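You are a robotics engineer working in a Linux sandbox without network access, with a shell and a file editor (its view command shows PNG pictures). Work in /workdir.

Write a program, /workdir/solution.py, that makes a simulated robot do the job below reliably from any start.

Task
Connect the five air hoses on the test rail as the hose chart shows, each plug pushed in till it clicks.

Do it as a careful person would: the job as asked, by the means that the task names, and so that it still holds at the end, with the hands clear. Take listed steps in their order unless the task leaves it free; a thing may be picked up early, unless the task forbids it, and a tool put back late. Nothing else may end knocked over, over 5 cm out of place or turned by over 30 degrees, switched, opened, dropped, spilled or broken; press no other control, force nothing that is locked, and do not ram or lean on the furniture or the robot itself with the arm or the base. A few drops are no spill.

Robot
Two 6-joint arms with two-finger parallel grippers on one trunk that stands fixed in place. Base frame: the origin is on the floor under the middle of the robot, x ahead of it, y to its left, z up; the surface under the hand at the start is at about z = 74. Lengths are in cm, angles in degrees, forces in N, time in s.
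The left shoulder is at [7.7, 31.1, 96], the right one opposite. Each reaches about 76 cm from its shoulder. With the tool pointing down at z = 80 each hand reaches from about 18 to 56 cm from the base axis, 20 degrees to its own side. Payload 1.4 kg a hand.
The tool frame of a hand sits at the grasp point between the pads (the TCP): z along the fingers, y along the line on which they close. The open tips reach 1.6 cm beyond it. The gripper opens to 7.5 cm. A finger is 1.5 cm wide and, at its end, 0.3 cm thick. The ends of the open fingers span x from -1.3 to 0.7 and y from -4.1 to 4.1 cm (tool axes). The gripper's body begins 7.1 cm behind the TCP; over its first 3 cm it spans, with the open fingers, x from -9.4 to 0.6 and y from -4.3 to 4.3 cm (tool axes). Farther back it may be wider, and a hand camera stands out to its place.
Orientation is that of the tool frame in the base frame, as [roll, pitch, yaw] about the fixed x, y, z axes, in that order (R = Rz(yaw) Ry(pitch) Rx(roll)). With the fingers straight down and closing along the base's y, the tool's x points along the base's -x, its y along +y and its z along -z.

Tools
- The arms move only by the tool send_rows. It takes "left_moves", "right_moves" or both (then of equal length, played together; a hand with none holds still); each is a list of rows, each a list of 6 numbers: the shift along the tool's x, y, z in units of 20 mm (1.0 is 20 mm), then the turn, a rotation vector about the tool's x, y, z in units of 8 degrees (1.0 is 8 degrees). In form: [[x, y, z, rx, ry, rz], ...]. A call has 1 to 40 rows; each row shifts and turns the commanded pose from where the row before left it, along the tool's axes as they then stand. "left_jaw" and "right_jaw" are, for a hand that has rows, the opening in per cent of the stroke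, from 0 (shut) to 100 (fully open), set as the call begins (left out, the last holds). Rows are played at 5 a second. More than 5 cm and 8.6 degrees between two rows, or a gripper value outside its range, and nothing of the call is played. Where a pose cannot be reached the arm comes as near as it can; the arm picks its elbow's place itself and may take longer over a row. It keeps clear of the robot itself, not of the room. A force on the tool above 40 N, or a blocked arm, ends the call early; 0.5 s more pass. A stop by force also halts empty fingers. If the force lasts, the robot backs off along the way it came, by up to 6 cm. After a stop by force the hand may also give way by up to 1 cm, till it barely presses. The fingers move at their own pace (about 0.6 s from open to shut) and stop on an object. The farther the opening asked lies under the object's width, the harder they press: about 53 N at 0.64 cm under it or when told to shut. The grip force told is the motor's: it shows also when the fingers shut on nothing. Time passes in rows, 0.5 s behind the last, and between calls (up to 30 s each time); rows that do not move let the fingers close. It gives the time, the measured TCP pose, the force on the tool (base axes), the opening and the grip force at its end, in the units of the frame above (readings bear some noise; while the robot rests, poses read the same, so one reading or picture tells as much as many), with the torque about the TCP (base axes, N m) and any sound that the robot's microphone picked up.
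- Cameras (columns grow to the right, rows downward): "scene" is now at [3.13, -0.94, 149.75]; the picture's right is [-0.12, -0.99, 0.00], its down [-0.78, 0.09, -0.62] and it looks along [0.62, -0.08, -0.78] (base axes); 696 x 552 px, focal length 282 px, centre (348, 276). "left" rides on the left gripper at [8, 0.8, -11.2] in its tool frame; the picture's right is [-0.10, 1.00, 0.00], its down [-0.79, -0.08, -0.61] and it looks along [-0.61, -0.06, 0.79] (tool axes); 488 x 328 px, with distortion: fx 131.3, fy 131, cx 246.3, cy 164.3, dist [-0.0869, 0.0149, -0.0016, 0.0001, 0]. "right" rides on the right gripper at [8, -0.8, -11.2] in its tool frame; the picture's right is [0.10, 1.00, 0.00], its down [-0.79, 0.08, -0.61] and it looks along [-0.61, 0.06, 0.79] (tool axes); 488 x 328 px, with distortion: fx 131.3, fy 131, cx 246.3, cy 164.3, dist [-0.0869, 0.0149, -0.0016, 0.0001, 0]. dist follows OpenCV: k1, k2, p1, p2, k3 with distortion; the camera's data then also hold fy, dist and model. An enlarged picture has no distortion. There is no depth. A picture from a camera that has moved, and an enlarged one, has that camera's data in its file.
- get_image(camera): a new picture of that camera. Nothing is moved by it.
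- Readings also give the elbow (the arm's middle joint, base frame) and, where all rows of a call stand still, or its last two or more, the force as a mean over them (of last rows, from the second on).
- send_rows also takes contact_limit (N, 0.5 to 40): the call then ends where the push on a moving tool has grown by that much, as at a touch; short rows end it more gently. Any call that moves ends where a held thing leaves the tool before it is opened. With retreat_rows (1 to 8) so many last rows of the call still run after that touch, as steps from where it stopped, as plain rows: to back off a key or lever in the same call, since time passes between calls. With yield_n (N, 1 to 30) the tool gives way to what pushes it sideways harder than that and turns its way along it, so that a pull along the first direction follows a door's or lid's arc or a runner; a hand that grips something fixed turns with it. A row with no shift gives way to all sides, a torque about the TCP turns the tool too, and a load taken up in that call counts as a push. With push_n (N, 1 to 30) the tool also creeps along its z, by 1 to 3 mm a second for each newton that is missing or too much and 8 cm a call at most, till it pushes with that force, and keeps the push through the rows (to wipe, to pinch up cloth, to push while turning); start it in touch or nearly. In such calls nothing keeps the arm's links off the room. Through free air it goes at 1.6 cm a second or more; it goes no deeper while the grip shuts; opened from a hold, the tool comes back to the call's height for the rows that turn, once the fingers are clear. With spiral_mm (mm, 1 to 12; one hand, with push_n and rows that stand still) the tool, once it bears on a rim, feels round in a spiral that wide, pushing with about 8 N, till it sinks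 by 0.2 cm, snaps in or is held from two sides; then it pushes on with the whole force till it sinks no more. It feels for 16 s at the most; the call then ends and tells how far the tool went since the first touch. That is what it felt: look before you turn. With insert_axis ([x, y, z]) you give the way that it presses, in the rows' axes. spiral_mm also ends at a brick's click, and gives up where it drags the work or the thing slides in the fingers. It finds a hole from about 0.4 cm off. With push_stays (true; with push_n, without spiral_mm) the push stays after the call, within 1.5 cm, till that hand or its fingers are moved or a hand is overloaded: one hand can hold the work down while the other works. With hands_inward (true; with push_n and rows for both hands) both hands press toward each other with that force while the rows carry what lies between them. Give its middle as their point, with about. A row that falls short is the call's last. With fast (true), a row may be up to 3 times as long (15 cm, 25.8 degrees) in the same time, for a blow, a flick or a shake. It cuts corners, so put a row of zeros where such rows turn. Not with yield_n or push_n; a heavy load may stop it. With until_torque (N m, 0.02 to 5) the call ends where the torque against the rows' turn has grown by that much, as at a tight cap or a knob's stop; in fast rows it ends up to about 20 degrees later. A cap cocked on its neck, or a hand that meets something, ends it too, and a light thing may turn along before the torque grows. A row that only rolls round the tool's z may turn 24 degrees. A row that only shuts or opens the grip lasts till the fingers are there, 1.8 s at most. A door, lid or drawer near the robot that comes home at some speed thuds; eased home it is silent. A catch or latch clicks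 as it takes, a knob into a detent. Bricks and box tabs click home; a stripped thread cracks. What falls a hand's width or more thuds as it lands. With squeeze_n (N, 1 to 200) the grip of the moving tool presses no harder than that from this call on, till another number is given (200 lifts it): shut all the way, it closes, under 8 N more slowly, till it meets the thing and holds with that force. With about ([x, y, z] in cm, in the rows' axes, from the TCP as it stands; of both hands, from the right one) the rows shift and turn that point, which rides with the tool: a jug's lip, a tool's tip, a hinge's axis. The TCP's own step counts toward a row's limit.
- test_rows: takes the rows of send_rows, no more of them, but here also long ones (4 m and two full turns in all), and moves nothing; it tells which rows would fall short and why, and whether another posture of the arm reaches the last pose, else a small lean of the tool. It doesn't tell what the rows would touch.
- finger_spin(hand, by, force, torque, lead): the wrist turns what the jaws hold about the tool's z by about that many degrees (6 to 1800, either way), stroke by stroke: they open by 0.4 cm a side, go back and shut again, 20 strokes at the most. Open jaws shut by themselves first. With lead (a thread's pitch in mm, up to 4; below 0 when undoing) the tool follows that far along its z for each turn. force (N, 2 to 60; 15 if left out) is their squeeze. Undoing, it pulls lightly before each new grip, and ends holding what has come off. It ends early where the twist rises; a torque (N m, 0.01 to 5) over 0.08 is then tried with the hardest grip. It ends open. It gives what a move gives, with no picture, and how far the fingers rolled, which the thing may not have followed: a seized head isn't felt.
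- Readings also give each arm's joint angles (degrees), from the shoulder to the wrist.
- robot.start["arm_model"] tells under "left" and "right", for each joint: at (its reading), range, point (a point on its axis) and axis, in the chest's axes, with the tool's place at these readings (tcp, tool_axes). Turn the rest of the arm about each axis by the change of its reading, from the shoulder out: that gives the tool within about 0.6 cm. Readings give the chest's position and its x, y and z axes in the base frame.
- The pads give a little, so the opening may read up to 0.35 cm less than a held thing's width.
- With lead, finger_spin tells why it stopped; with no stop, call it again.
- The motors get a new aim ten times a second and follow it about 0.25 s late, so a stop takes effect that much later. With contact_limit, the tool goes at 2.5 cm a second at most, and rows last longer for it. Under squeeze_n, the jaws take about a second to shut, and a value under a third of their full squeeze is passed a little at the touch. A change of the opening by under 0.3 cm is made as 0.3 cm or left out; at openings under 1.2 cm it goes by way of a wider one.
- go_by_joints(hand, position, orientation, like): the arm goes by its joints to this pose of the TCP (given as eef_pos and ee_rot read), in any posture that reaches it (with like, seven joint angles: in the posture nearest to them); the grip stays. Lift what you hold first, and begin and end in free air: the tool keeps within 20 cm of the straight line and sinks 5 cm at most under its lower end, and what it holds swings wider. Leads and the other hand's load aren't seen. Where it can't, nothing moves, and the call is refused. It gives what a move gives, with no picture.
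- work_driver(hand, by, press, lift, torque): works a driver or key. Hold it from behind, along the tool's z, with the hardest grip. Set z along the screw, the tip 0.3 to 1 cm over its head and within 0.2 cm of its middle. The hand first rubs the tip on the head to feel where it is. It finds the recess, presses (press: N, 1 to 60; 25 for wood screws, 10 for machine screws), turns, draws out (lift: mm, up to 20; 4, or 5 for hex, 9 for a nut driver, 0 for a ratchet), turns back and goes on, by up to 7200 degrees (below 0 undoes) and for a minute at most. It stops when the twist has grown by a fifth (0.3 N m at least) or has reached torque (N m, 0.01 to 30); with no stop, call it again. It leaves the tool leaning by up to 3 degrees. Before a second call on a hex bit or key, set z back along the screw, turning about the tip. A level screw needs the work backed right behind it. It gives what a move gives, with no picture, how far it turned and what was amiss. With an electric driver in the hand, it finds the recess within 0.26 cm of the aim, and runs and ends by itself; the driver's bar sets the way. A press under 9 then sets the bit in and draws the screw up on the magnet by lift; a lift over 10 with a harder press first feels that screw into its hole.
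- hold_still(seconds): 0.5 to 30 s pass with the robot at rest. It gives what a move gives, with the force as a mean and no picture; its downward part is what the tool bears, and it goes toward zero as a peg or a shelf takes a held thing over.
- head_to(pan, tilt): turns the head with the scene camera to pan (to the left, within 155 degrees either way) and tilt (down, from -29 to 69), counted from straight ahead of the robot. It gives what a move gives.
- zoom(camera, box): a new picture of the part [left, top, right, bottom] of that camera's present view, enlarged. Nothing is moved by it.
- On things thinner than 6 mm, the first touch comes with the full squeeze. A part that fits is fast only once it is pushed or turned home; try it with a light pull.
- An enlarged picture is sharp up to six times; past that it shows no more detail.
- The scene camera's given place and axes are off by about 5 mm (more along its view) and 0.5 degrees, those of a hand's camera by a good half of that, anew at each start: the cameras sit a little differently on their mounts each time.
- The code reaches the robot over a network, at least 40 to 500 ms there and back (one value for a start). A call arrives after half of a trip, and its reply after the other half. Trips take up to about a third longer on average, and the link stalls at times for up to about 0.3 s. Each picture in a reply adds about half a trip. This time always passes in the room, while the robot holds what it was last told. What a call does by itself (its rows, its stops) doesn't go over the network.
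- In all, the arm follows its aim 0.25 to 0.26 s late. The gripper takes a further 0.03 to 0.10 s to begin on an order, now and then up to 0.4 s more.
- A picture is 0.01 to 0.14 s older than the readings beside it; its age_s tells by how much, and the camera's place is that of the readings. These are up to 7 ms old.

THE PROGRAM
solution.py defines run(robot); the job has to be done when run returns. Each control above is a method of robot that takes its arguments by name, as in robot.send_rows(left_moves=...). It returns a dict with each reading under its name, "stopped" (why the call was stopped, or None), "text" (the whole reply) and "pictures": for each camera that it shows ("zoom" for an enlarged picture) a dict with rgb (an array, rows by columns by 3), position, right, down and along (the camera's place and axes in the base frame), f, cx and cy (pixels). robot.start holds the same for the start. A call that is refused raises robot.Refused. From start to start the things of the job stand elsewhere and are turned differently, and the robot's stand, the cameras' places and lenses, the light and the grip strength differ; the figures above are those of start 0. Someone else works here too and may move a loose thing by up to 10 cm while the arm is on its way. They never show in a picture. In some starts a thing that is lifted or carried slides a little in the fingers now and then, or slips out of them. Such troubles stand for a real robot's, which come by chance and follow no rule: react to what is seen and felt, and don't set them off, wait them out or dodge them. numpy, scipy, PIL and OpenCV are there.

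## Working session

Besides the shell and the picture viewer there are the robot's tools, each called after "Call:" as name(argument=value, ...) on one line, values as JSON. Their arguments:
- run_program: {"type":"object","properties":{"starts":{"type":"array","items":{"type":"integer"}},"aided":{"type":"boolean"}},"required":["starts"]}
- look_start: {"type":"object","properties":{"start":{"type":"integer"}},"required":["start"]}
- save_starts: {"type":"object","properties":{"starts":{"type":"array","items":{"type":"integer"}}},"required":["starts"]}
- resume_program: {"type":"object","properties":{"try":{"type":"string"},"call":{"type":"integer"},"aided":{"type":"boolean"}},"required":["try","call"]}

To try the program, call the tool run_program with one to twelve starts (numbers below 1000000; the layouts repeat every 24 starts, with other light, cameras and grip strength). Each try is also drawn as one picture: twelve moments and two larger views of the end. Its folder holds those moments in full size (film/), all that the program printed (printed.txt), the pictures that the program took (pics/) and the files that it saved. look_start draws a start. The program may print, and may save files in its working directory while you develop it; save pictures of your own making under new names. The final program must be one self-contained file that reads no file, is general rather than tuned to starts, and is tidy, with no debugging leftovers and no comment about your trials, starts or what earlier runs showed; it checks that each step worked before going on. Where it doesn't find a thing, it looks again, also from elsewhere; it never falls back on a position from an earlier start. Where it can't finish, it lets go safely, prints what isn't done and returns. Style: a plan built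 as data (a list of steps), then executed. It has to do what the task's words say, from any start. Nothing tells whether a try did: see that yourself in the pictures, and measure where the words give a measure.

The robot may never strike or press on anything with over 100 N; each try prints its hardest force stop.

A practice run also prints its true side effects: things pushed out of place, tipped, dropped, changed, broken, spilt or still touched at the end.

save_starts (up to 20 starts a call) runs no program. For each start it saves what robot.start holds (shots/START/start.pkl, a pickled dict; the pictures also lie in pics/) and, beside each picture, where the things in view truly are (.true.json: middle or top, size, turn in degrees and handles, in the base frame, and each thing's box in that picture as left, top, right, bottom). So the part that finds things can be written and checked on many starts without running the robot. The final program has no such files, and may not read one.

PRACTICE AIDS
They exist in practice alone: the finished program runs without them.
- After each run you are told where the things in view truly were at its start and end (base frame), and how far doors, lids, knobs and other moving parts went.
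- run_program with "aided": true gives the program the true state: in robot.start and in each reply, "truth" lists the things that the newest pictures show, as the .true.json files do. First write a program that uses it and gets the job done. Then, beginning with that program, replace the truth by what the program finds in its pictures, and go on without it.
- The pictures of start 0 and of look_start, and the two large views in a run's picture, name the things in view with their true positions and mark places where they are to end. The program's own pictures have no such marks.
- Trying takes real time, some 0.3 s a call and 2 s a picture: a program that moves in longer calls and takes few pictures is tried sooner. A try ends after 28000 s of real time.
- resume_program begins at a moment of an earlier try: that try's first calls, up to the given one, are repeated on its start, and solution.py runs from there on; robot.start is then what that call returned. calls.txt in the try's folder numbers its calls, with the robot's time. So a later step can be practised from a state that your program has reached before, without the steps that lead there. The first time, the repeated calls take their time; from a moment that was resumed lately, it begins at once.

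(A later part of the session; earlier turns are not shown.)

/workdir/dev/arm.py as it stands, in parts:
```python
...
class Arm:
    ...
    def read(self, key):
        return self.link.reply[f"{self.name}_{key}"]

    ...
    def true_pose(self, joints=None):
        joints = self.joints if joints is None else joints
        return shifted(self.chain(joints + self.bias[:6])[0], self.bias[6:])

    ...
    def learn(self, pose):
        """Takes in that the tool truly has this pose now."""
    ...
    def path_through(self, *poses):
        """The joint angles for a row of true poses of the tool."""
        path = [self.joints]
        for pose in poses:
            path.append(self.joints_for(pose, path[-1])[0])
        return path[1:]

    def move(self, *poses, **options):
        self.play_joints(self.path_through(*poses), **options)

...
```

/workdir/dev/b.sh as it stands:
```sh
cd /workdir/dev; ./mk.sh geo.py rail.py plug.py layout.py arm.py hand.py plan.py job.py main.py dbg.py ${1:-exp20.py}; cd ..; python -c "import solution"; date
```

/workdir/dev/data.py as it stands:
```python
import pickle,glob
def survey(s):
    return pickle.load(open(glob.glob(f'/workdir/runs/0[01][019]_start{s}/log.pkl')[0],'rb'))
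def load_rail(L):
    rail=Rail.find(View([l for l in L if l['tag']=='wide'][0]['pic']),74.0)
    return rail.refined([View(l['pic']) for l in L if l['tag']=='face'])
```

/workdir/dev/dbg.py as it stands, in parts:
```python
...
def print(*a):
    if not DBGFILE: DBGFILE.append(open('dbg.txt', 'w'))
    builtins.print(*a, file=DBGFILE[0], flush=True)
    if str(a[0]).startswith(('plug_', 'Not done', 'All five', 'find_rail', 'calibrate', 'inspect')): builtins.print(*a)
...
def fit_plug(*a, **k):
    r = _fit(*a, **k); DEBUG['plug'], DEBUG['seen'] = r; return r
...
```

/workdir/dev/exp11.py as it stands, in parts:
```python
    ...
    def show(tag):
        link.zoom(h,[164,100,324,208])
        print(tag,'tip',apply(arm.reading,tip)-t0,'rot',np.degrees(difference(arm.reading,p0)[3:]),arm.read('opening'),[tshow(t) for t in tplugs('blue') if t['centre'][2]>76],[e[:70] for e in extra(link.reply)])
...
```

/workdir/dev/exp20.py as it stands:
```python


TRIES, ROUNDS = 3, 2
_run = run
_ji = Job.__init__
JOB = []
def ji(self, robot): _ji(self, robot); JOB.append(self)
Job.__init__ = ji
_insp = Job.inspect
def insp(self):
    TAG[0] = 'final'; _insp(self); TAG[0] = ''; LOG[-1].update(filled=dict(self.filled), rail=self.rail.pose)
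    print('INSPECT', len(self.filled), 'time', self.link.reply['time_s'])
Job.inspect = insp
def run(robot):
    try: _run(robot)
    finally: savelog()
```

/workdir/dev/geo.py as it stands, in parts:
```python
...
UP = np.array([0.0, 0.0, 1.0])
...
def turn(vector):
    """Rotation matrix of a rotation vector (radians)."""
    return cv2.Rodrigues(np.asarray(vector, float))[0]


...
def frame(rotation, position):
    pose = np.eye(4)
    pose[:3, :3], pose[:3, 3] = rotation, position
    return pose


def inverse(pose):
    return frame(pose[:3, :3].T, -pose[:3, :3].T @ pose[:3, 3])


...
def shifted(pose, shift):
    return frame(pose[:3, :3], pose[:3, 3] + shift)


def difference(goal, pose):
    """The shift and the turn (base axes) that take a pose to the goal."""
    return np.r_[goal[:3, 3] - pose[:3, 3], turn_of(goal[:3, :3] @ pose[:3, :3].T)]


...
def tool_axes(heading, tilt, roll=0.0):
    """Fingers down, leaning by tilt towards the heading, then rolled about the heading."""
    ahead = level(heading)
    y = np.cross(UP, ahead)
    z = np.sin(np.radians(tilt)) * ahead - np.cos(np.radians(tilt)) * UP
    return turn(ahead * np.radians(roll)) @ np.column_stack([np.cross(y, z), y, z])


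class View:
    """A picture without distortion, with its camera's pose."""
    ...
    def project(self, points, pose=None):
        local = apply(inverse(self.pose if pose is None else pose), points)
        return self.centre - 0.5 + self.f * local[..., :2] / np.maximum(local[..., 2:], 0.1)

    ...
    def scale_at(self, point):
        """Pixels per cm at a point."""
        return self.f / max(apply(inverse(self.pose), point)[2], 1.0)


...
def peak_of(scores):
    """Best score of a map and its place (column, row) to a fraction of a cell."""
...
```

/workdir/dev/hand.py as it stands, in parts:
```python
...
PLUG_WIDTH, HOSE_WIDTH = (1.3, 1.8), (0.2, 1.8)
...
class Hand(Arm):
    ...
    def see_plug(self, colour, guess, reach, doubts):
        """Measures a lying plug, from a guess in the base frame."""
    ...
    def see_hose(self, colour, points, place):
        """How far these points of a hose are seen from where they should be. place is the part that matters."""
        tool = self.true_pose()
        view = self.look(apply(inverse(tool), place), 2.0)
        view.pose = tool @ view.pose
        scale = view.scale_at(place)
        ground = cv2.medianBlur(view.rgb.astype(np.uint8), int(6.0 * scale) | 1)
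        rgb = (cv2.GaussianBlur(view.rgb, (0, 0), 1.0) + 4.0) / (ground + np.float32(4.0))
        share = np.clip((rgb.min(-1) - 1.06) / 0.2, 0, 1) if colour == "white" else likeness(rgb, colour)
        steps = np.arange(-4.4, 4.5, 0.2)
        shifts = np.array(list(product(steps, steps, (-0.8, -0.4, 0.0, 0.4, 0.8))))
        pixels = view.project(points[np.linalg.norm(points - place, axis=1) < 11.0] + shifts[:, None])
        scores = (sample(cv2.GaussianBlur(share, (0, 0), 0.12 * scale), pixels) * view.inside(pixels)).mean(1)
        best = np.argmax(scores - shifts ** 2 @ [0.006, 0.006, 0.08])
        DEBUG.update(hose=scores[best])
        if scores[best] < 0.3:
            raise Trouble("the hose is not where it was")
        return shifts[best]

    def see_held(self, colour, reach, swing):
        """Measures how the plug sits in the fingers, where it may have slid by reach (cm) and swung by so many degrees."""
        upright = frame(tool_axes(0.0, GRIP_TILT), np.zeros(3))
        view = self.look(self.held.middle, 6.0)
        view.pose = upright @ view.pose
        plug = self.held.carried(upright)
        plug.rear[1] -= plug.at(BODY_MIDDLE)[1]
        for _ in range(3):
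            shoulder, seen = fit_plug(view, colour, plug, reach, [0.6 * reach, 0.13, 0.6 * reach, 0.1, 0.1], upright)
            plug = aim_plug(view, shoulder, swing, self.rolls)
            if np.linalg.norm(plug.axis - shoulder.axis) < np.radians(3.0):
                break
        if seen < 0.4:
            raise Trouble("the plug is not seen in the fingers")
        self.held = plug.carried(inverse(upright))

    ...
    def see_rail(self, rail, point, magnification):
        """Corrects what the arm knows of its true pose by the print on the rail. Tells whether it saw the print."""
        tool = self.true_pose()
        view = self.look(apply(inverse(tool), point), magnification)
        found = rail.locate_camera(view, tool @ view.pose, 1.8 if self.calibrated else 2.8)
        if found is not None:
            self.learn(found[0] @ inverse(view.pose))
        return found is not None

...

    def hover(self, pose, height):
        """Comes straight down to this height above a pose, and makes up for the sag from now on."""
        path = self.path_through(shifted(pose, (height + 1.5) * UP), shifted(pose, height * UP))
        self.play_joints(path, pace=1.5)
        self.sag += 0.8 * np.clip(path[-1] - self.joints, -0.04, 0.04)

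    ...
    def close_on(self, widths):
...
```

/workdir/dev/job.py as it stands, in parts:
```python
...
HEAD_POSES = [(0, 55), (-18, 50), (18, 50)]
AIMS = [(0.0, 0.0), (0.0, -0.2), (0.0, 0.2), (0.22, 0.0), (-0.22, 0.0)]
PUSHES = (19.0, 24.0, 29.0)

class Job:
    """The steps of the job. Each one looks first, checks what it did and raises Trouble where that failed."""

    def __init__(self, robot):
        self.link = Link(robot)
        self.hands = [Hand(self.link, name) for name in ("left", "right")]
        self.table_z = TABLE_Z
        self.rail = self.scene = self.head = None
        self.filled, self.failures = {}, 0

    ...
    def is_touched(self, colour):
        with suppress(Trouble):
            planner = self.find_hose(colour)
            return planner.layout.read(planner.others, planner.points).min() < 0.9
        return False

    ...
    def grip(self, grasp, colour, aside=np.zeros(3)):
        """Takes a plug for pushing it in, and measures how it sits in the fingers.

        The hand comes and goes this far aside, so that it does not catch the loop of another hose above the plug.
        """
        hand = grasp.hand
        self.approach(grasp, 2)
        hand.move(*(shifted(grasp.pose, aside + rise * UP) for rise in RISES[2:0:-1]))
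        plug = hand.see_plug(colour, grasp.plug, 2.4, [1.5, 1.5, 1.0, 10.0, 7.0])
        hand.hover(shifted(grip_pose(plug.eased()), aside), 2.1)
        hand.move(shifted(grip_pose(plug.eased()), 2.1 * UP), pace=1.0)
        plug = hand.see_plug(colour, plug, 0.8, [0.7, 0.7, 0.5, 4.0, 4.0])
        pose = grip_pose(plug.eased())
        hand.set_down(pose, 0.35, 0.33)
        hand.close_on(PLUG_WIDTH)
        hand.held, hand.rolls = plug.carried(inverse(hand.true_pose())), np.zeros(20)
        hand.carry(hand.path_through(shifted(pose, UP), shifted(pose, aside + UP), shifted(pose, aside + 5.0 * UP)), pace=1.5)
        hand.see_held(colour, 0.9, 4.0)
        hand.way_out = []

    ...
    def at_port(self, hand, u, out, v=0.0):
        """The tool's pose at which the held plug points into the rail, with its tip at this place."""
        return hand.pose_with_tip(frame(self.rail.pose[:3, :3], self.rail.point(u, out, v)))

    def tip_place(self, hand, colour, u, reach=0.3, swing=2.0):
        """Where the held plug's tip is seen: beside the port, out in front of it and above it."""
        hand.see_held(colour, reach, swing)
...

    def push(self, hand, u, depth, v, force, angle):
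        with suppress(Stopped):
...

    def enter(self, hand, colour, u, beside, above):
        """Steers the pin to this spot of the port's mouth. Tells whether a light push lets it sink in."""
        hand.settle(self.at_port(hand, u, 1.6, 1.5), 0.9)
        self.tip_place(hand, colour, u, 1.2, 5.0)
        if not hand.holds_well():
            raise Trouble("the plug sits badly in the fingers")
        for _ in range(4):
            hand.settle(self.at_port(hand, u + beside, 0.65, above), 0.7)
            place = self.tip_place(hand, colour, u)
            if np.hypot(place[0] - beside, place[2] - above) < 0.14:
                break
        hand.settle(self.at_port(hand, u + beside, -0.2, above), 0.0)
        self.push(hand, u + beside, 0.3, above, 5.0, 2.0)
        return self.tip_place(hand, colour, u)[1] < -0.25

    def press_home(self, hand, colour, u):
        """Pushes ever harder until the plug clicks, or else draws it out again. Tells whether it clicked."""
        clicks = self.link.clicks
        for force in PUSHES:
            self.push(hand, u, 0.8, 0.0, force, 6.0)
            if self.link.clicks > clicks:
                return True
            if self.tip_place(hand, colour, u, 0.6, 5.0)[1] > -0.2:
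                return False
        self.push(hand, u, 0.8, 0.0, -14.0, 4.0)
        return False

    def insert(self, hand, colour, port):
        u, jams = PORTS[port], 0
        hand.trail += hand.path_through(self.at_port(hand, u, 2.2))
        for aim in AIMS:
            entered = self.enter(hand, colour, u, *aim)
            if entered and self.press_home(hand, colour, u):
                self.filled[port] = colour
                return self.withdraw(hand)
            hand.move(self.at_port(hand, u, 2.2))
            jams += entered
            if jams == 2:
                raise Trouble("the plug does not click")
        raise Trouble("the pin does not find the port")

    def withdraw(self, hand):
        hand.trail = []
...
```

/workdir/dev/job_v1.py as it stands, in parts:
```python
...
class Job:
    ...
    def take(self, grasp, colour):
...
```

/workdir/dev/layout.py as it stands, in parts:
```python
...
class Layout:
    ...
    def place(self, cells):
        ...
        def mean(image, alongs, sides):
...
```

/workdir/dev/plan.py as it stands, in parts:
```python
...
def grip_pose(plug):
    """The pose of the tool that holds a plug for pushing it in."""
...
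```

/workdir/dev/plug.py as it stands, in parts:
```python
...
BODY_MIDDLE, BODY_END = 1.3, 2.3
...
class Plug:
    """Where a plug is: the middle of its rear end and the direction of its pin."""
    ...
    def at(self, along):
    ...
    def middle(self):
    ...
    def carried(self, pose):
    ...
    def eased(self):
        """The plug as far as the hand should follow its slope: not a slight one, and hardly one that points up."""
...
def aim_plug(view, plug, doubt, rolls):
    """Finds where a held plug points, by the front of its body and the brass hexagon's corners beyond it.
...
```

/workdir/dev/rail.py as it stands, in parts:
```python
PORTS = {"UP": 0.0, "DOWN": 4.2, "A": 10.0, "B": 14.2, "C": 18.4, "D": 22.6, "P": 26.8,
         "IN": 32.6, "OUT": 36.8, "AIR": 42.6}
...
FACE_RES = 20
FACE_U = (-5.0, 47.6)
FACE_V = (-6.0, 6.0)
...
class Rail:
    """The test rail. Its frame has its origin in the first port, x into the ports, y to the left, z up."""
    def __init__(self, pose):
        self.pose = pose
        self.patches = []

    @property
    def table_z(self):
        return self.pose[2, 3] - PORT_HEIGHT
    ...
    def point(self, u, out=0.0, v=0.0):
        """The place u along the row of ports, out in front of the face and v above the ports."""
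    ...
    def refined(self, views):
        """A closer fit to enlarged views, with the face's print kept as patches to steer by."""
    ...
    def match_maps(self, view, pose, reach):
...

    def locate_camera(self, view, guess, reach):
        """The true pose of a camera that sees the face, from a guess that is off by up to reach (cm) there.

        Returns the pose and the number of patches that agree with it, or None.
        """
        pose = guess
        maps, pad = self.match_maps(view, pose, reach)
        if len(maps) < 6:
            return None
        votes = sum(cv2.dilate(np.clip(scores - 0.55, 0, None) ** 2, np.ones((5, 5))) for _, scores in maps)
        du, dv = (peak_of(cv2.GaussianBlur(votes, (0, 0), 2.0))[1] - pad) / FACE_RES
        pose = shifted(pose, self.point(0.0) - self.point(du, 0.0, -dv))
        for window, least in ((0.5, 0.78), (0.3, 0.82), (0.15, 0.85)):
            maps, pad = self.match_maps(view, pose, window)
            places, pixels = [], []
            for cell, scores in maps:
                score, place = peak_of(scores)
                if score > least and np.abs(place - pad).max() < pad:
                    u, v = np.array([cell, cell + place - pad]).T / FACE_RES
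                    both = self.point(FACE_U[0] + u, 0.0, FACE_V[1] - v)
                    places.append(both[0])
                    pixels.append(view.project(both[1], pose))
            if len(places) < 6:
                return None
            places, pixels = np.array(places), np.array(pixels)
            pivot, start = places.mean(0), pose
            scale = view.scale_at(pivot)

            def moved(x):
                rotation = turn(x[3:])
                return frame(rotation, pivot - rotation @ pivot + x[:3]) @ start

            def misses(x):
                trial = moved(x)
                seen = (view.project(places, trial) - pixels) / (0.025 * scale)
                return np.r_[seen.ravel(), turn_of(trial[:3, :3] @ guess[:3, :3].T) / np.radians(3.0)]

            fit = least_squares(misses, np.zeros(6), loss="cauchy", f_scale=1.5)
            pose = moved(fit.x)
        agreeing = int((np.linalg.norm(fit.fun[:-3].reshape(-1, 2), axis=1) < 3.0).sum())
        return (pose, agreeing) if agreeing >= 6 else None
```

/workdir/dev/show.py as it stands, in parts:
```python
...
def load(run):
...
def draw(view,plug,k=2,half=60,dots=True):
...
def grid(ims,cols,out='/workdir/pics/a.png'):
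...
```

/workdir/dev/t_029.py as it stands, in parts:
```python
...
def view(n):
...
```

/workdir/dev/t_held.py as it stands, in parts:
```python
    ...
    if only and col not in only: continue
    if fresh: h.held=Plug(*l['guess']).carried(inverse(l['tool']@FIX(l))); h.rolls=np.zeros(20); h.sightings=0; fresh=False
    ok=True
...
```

```bash
cd /workdir; python dev/t_v.py d 034_start49:70,73; cat > dev/t_entry.py <<'E'
import re,glob,sys,numpy as np
R=[]
for d in sorted(glob.glob('/workdir/runs/03[1-9]_*/dbg.txt')+glob.glob('/workdir/runs/04*_*/dbg.txt')):
    if len(sys.argv)>1 and not any(a in d for a in sys.argv[1:]): continue
    prev=None
    for l in open(d):
        m=re.search(r'TAKE (\w+) (\w+)',l)
        if m: who=m.group(1)[0]+m.group(2)[0]
        m=re.search(r'c(\d+) tip \[\s*(\S+)\s+(\S+)\s+(\S+)\s*\].*\| \[(\S+), (\S+), (\S+)\]',l)
        if m:
            c=[float(x) for x in m.groups()]
            if prev and c[0]-prev[0]==4 and 0.2<prev[2]<1.1 and c[2]<prev[2]-0.05 and c[2]<0.7 and not (who=='br' and d.split('/')[-2] in('034_start39','034_start27','034_start49') and c[5]<-15): R.append((d.split('/')[-2][-2:],who,prev[1],prev[3],c[4]>47.05,c[1],c[2],c[3],prev[6],prev[2]))
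            prev=c
print(len(R),'entered',np.mean([r[4] for r in R]))
for r in R:
    if not r[4]: print('MISS %s %s u%+.2f v%+.2f -> %+.2f %+.2f %+.2f  z%.1f out%.2f'%(r[:4]+r[5:]))
E=np.array([r[2:4]+r[5:8] for r in R if r[4]]); print('entered: u,v before / after',E.mean(0).round(2),E.std(0).round(2),E.min(0),E.max(0))
E
python dev/t_entry.py
```

```text
81 entered 0.7654320987654321
MISS 26 yl u+0.12 v-0.19 -> -0.12 +0.24 -0.51  z78.3 out0.68
MISS 26 yl u+0.01 v-0.11 -> -0.05 +0.20 -0.34  z78.4 out0.78
MISS 26 yl u+0.02 v-0.18 -> -0.11 +0.24 -0.55  z78.3 out0.58
MISS 26 yl u+0.31 v-0.06 -> +0.19 +0.20 -0.30  z78.4 out0.72
MISS 27 wr u+0.05 v+0.12 -> +0.07 +0.19 -0.23  z78.5 out0.52
MISS 27 wr u+0.02 v-0.13 -> +0.05 +0.16 -0.52  z78.2 out0.80
MISS 27 wr u-0.01 v+0.18 -> +0.13 +0.20 -0.17  z78.5 out0.70
MISS 27 yl u+0.04 v-0.07 -> -0.01 +0.25 -0.32  z78.3 out0.71
MISS 27 yl u+0.03 v-0.12 -> +0.10 +0.28 -0.53  z78.2 out0.69
MISS 33 wr u-0.09 v+0.09 -> +0.22 +0.13 -0.23  z78.6 out0.54
MISS 33 wr u+0.09 v+0.27 -> -0.01 +0.34 -0.91  z77.7 out0.68
MISS 33 wr u+0.07 v-0.10 -> +0.33 +0.17 -0.29  z78.4 out0.73
MISS 33 wr u-0.05 v-0.30 -> +0.23 +0.19 -0.41  z78.1 out0.69
MISS 46 yl u+0.11 v-0.02 -> +0.01 +0.21 -0.35  z78.5 out0.78
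MISS 46 yl u-0.05 v-0.14 -> -0.05 +0.21 -0.52  z78.3 out0.74
MISS 46 yl u+0.15 v+0.06 -> +0.31 +0.20 -0.40  z78.6 out0.66
MISS 46 yl u-0.33 v-0.06 -> -0.24 +0.18 -0.31  z78.4 out0.65
MISS 49 wr u+0.05 v-0.00 -> -0.11 +0.12 -0.24  z78.4 out0.84
MISS 49 wr u+0.07 v-0.24 -> +0.07 +0.15 -0.53  z78.2 out0.46
entered: u,v before / after [ 0.    0.01 -0.02 -0.48  0.02] [0.08 0.13 0.02 0.13 0.03] [-0.23 -0.55 -0.12 -0.72 -0.09] [ 0.28  0.33  0.03 -0.19  0.09]
```

View /workdir/pics/a.png

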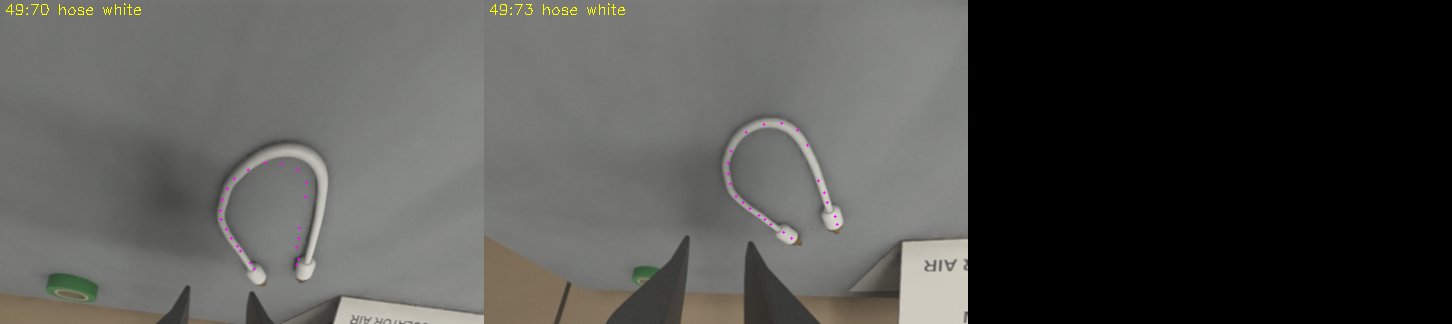

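```bash
cd /workdir; cat > dev/t_lock.py <<'E'
exec(open('/workdir/dev/show.py').read())
L=load('034_start33'); U=frame(tool_axes(0,40),[0,0,0])
good=Plug(*L[65]['fit']).carried(inverse(L[65]['tool'])).carried(U)
ims=[]
for i in (65,67,69,71,73,75,77,79):
    l=L[i]; v=View(l['pic']); v.pose=U@shifted(inverse(l['reading'])@v.pose,l['mount'])
    p,q=fit_plug(v,'white',good,0.2,[0.3,0.13,0.3,0.1,0.1],U); p2,q2=fit_plug(v,'white',good,1.2,[0.72,0.13,0.72,0.1,0.1],U)
    print(i,'near %.2f'%q,p.rear-good.rear,'wide %.2f'%q2,p2.rear-good.rear); ims.append(draw(v,p,1.35,120))
grid(ims,4)
E
python dev/t_lock.py; grep -h "held q" runs/034_*/dbg.txt | sed 's/.*held q\([0-9.]*\).*/\1/' | sort -n | uniq -c | awk '{printf "%s:%s ",$2,$1}'; echo; grep -h "hose score" runs/034_*/dbg.txt | sed 's/.*score//; s/shift//' | tr -s ' ' | tr '\n' ';'
```

```text
65 near 0.74 [-0.02 -0.    0.  ] wide 0.74 [-0.02 -0.    0.01]
67 near 0.70 [-0.    0.15 -0.03] wide 0.68 [ 0.01  0.15 -0.03]
69 near 0.75 [-0.01  0.13  0.  ] wide 0.73 [-0.05  0.12  0.03]
71 near 0.85 [-0.04  0.13  0.02] wide 0.85 [-0.04  0.13  0.02]
73 near 0.85 [-0.06  0.13  0.03] wide 0.85 [-0.07  0.13  0.04]
75 near 0.77 [-0.08  0.21  0.  ] wide 0.77 [-0.09  0.21  0.01]
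77 near 0.81 [-0.05  0.09  0.02] wide 0.81 [-0.06  0.09  0.02]
79 near 0.79 [-0.08  0.12  0.02] wide 0.77 [-0.09  0.12  0.03]
0.52:2 0.55:2 0.58:1 0.59:1 0.63:1 0.65:1 0.67:3 0.68:1 0.69:1 0.70:4 0.71:2 0.72:1 0.73:3 0.74:8 0.75:4 0.76:4 0.77:1 0.78:7 0.79:11 0.80:8 0.81:15 0.82:10 0.83:15 0.84:22 0.85:16 0.86:25 0.87:3 0.88:25 0.89:8 0.90:7 0.91:2 0.92:1 
 0.53 [ 0.2 0. -0.4]; 0.92 [ 0.2 -0.4 0. ]; 0.82 [-0.2 0.6 -0.4]; 0.92 [-0.6 0.4 0. ]; 0.67 [ 0.8 -0.6 -0.4]; 0.68 [0.4 0. 0.4]; 0.74 [0.2 0. 0.4]; 0.79 [-1.6 0. -0.8]; 0.69 [ 0. -0.2 0. ]; 0.72 [0.6 0.4 0. ]; 0.65 [-0.2 -0.2 -0.4]; 0.81 [0.4 0. 0. ]; 0.29 None; 0.35 [-0.2 0.4 0. ]; 0.61 [-0.2 0. 0. ]; 0.78 [0.4 0.8 0.4]; 0.96 [-1.8 -0.8 0.4]; 0.56 [-0.4 0. 0. ]; 0.68 [-0.4 0.6 0. ]; 0.75 [0.2 0.8 0. ]; 0.66 [ 0.6 -0.2 0. ]; 0.55 [ 0. -0.4 0. ]; 0.92 [ 0.2 -0.2 -0.4]; 0.50 [ 0.2 -0.2 -0.4]; 0.57 [0.2 0.4 0. ]; 0.71 [-0.4 0. 0. ]; 0.79 [-0.4 0.4 -0.4]; 0.57 [ 0.2 -0.2 0.4]; 0.64 [-0.8 0.8 -0.4]; 0.51 [3.8 0. 0.8]; 0.91 [-0.6 0.2 0.8]; 0.83 [-0.8 0.2 0. ];
```

View /workdir/pics/a.png

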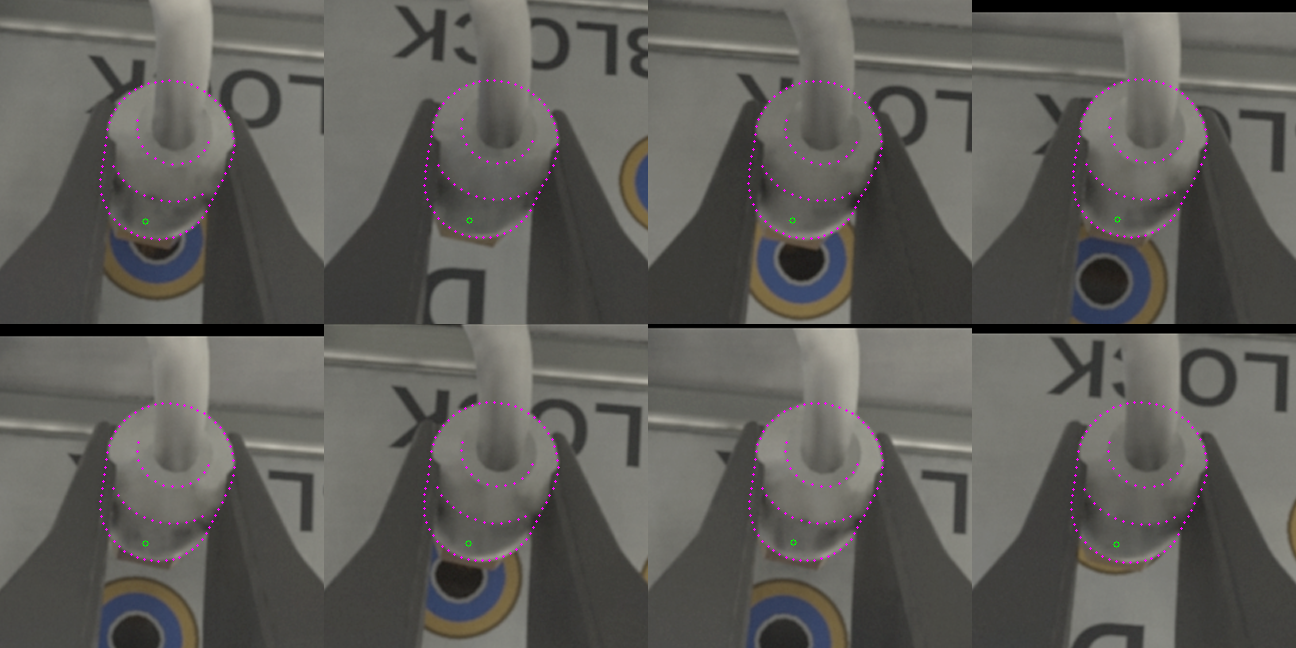

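```bash
cd /workdir/dev; python - <<'E'
import re
def sub(f,a,b):
    s=open(f).read(); assert s.count(a)==1,(f,a,s.count(a)); open(f,'w').write(s.replace(a,b))
# rail warp
sub('rail.py','''        self.patches = []

''','''        self.patches = []
        self.warp, self.warp_doubt = np.zeros(2), np.array([0.01, 0.02])

''')
s=open('rail.py').read(); i=s.index('    def locate_camera')
s=s[:i]+'''    def locate_camera(self, view, guess, reach):
        """The true pose of a camera that sees the face, from a guess that is off by up to reach (cm) there, or None.

        The patches come from a steep view, which skews and stretches them a little. That warp is learnt as well.
        """
        pose = guess
        maps, pad = self.match_maps(view, pose, reach)
        if len(maps) < 6:
            return None
        votes = sum(cv2.dilate(np.clip(scores - 0.55, 0, None) ** 2, np.ones((5, 5))) for _, scores in maps)
        du, dv = (peak_of(cv2.GaussianBlur(votes, (0, 0), 2.0))[1] - pad) / FACE_RES
        pose = shifted(pose, self.point(0.0) - self.point(du, 0.0, -dv))
        for window, least in ((0.5, 0.78), (0.3, 0.82), (0.2, 0.85)):
            maps, pad = self.match_maps(view, pose, window)
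            peaks = [(cell, *peak_of(scores)) for cell, scores in maps]
            cells = [(cell, cell + place - pad) for cell, score, place in peaks if score > least and np.abs(place - pad).max() < pad]
            if len(cells) < 6:
                return None
            (u, u_seen), (v, v_seen) = (np.array(cells) * [1, -1] / FACE_RES + [FACE_U[0], FACE_V[1]]).T
            pixels = view.project(self.point(u_seen, 0.0, v_seen), pose)
            pivot, start = self.point(u.mean(), 0.0, v.mean()), pose

            def moved(x):
                rotation = turn(x[3:6])
                return frame(rotation, pivot - rotation @ pivot + x[:3]) @ start

            def misses(x):
                trial, (skew, stretch) = moved(x), self.warp + x[6:] * self.warp_doubt
                seen = view.project(self.point(u + skew * v, 0.0, v + stretch * v), trial) - pixels
                return np.r_[seen.ravel() / (0.025 * view.scale_at(pivot)), difference(trial, guess)[3:] / np.radians(3.0), x[6:]]

            fit = least_squares(misses, np.zeros(8), loss="cauchy", f_scale=1.5)
            pose = moved(fit.x)
        if (np.linalg.norm(fit.fun[:-5].reshape(-1, 2), axis=1) < 3.0).sum() < 6:
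            return None
        self.warp += fit.x[6:] * self.warp_doubt
        self.warp_doubt *= np.clip(np.diag(np.linalg.pinv(fit.jac.T @ fit.jac))[6:], 0.02, 1.0) ** 0.5
        return pose
'''
open('rail.py','w').write(s)
sub('hand.py','self.learn(found[0] @ inverse(view.pose))','self.learn(found @ inverse(view.pose))')
# hose search
sub('hand.py','product(steps, steps, (-0.8, -0.4, 0.0, 0.4, 0.8))','product(steps, steps, np.arange(-1.2, 2.5, 0.4))')
sub('hand.py','[0.006, 0.006, 0.08]','[0.006, 0.006, 0.05]')
# held
sub('hand.py','''        plug.rear[1] -= plug.at(BODY_MIDDLE)[1]
        for _ in range(3):
            shoulder, seen = fit_plug(view, colour, plug, reach, [0.6 * reach, 0.13, 0.6 * reach, 0.1, 0.1], upright)
            plug = aim_plug(view, shoulder, swing, self.rolls)
''','''        for _ in range(3):
            shoulder, seen = fit_plug(view, colour, plug, reach, [0.6 * reach, 0.15, 0.6 * reach, 0.1, 0.1], upright)
            if seen < 0.65 and reach < 1.2:
                reach, swing = 1.2, 5.0
                continue
            plug = aim_plug(view, shoulder, swing, self.rolls)
''')
sub('hand.py','''    def hover(self, pose, height):
        """Comes straight down to this height above a pose, and makes up for the sag from now on."""
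        path = self.path_through(shifted(pose, (height + 1.5) * UP), shifted(pose, height * UP))
''','''    def hover(self, pose, height, aside=np.zeros(3)):
        """Comes down to this height above a pose, by a way so far aside, and makes up for the sag from now on."""
        path = self.path_through(*(shifted(pose, share * aside + (height + rise) * UP) for share, rise in ((1, 2.0), (1, 1.0), (0, 1.0), (0, 0.0))))
''')
sub('hand.py','''    def see_held(self, colour, reach, swing):''','''    def take(self, plug):
        """Closes the fingers on a plug, which brings it to their middle."""
        self.close_on(PLUG_WIDTH)
        self.held, self.rolls = plug.carried(inverse(self.true_pose())), np.zeros(20)
        self.held.rear[1] -= self.held.middle[1]

    def see_held(self, colour, reach, swing):''')
sub('job.py','''        hand.hover(shifted(grip_pose(plug.eased()), aside), 2.1)
        hand.move(shifted(grip_pose(plug.eased()), 2.1 * UP), pace=1.0)
        plug = hand.see_plug(colour, plug, 0.8, [0.7, 0.7, 0.5, 4.0, 4.0])
''','''        hand.hover(grip_pose(plug.eased()), 2.1, aside)
        try:
            plug = hand.see_plug(colour, plug, 0.8, [0.7, 0.7, 0.5, 4.0, 4.0])
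        except Trouble:
            plug = hand.see_plug(colour, plug, 2.4, [1.5, 1.5, 0.6, 10.0, 7.0])
            hand.hover(grip_pose(plug.eased()), 2.1)
''')
sub('job.py','''        hand.close_on(PLUG_WIDTH)
        hand.held, hand.rolls = plug.carried(inverse(hand.true_pose())), np.zeros(20)
''','''        hand.take(plug)
''')
sub('job.py','.min() < 0.9','.min() < 1.6')
sub('job.py','AIMS = [(0.0, 0.0), (0.0, -0.2), (0.0, 0.2), (0.22, 0.0), (-0.22, 0.0)]','AIMS = np.array([(0.0, 0.0), (0.0, 0.0), (0.0, 0.15), (0.0, -0.2), (0.22, 0.0), (-0.22, 0.0)])')
sub('job.py','''class Job:
''','''def has_entered(place):
    """Whether a pin's tip at this place (beside, in front of and above a port) is in the port."""
    return place[1] < -0.08 and np.hypot(place[0], place[2]) < 0.35


class Job:
''')
sub('job.py','''Tells whether a light push lets it sink in."""''','''Tells where it is after a light push."""''')
sub('job.py','''        return self.tip_place(hand, colour, u)[1] < -0.25
''','''        return self.tip_place(hand, colour, u)
''')
sub('job.py','''            if self.tip_place(hand, colour, u, 0.6, 5.0)[1] > -0.2:
''','''            if self.tip_place(hand, colour, u, 0.6, 5.0)[1] > -0.08:
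''')
sub('job.py','''        u, jams = PORTS[port], 0
''','''        u, jams, stray = PORTS[port], 0, np.array([0.0, -0.08])
''')
sub('job.py','''            entered = self.enter(hand, colour, u, *aim)
            if entered and self.press_home(hand, colour, u):
                self.filled[port] = colour
                return self.withdraw(hand)
            hand.move(self.at_port(hand, u, 2.2))
            jams += entered
''','''            place = self.enter(hand, colour, u, *(aim - stray))
            if not has_entered(place):
                stray = np.clip(stray + 0.6 * np.clip(place[::2] - aim + [0.0, 0.1], -0.3, 0.3), -0.35, 0.35)
            elif self.press_home(hand, colour, u):
                self.filled[port] = colour
                return self.withdraw(hand)
            hand.move(self.at_port(hand, u, 2.2))
            jams += has_entered(place)
''')
sub('t_held.py',"h.rolls=np.zeros(20);","h.rolls=np.zeros(20); h.held.rear[1]-=h.held.middle[1];")
sub('dbg.py',"print('INSPECT', len(self.filled), 'time', self.link.reply['time_s'])","print('INSPECT', len(self.filled), 'time', self.link.reply['time_s'], 100 * self.rail.warp)") if False else None
sub('exp20.py',"self.link.reply['time_s'])","self.link.reply['time_s'], 100 * self.rail.warp)")
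E
cat > t_warp.py <<'E'
exec(open('/workdir/dev/show.py').read())
for run in sys.argv[1:]:
    L=load(run); rail=Rail(L[9]['rail']).refined([View(l['pic']) for l in L[1:4]]); out=[]
    for n,i in enumerate([i for i,l in enumerate(L) if l['tag']=='rail']):
        l=L[i]; v=View(l['pic']); cam=shifted(inverse(l['reading'])@v.pose,l['mount'])
        t=time.time(); p=rail.locate_camera(v,l['tool']@cam,2.8 if n<2 else 1.8); t=time.time()-t
        if p is None: print('  none',i); continue
        d=difference(p@inverse(cam),l['after']); out.append(d)
        if n in(0,1,2,6,20): print('  ',n,100*rail.warp,100*rail.warp_doubt,d[:3],'%.2fs'%t)
    print(run,len(out),100*rail.warp,100*rail.warp_doubt,np.abs(out).max(0))
E
python t_warp.py 034_start27 034_start46; python t_held.py 034_start33 034_start27 034_start49
```

```text
   0 [ 0.31 -1.39] [0.18 0.28] [-0.1   0.01 -0.13] 0.19s
   1 [ 0.65 -1.34] [0.18 0.19] [-0.08 -0.03 -0.11] 0.18s
   2 [ 0.65 -1.33] [0.17 0.18] [ 0.43 -0.03 -0.09] 0.12s
   6 [ 0.7  -1.31] [0.12 0.12] [-0.01 -0.01 -0.02] 0.12s
   20 [ 0.82 -1.33] [0.09 0.09] [ 0.02  0.06 -0.16] 0.11s
034_start27 63 [ 0.52 -1.53] [0.06 0.06] [0.49 0.1  0.26 0.01 0.04 0.02]
   0 [-0.02  0.14] [0.18 0.28] [0.01 0.   0.  ] 0.16s
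   1 [-0.1   0.16] [0.14 0.19] [0.01 0.   0.01] 0.15s
   2 [-0.12  0.16] [0.13 0.18] [-0.05  0.02  0.03] 0.10s
   6 [-0.15  0.16] [0.1  0.12] [ 0.  0. -0.] 0.12s
   20 [-0.08  0.17] [0.06 0.07] [ 0.   -0.02  0.  ] 0.13s
034_start46 66 [-0.06  0.1 ] [0.04 0.05] [0.05 0.05 0.06 0.   0.01 0.01]
('blue', False) 23 med [ 0.14  0.01 -0.02 -0.49  0.39 -0.01] sd [0.19 0.08 0.06 0.65 0.54 0.04]
('green', False) 28 med [ 0.11  0.03  0.    0.02 -0.81 -0.  ] sd [0.11 0.04 0.05 0.58 0.9  0.03]
('red', False) 24 med [ 0.19  0.02 -0.05  0.25  0.16 -0.01] sd [0.09 0.07 0.11 0.82 1.3  0.03]
('white', False) 73 med [ 0.07  0.    0.02  0.37  0.07 -0.01] sd [0.05 0.06 0.05 0.88 1.14 0.04]
('yellow', False) 36 med [ 0.03  0.03 -0.01  0.67 -0.62  0.01] sd [0.1  0.07 0.12 0.87 1.7  0.03]
tip within .15: 0.93 .25: 0.98 angle within 3: 0.96 depth within .3 0.96
```

```bash
cd /workdir; bash dev/b.sh
```

```text
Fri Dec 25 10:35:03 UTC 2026
```

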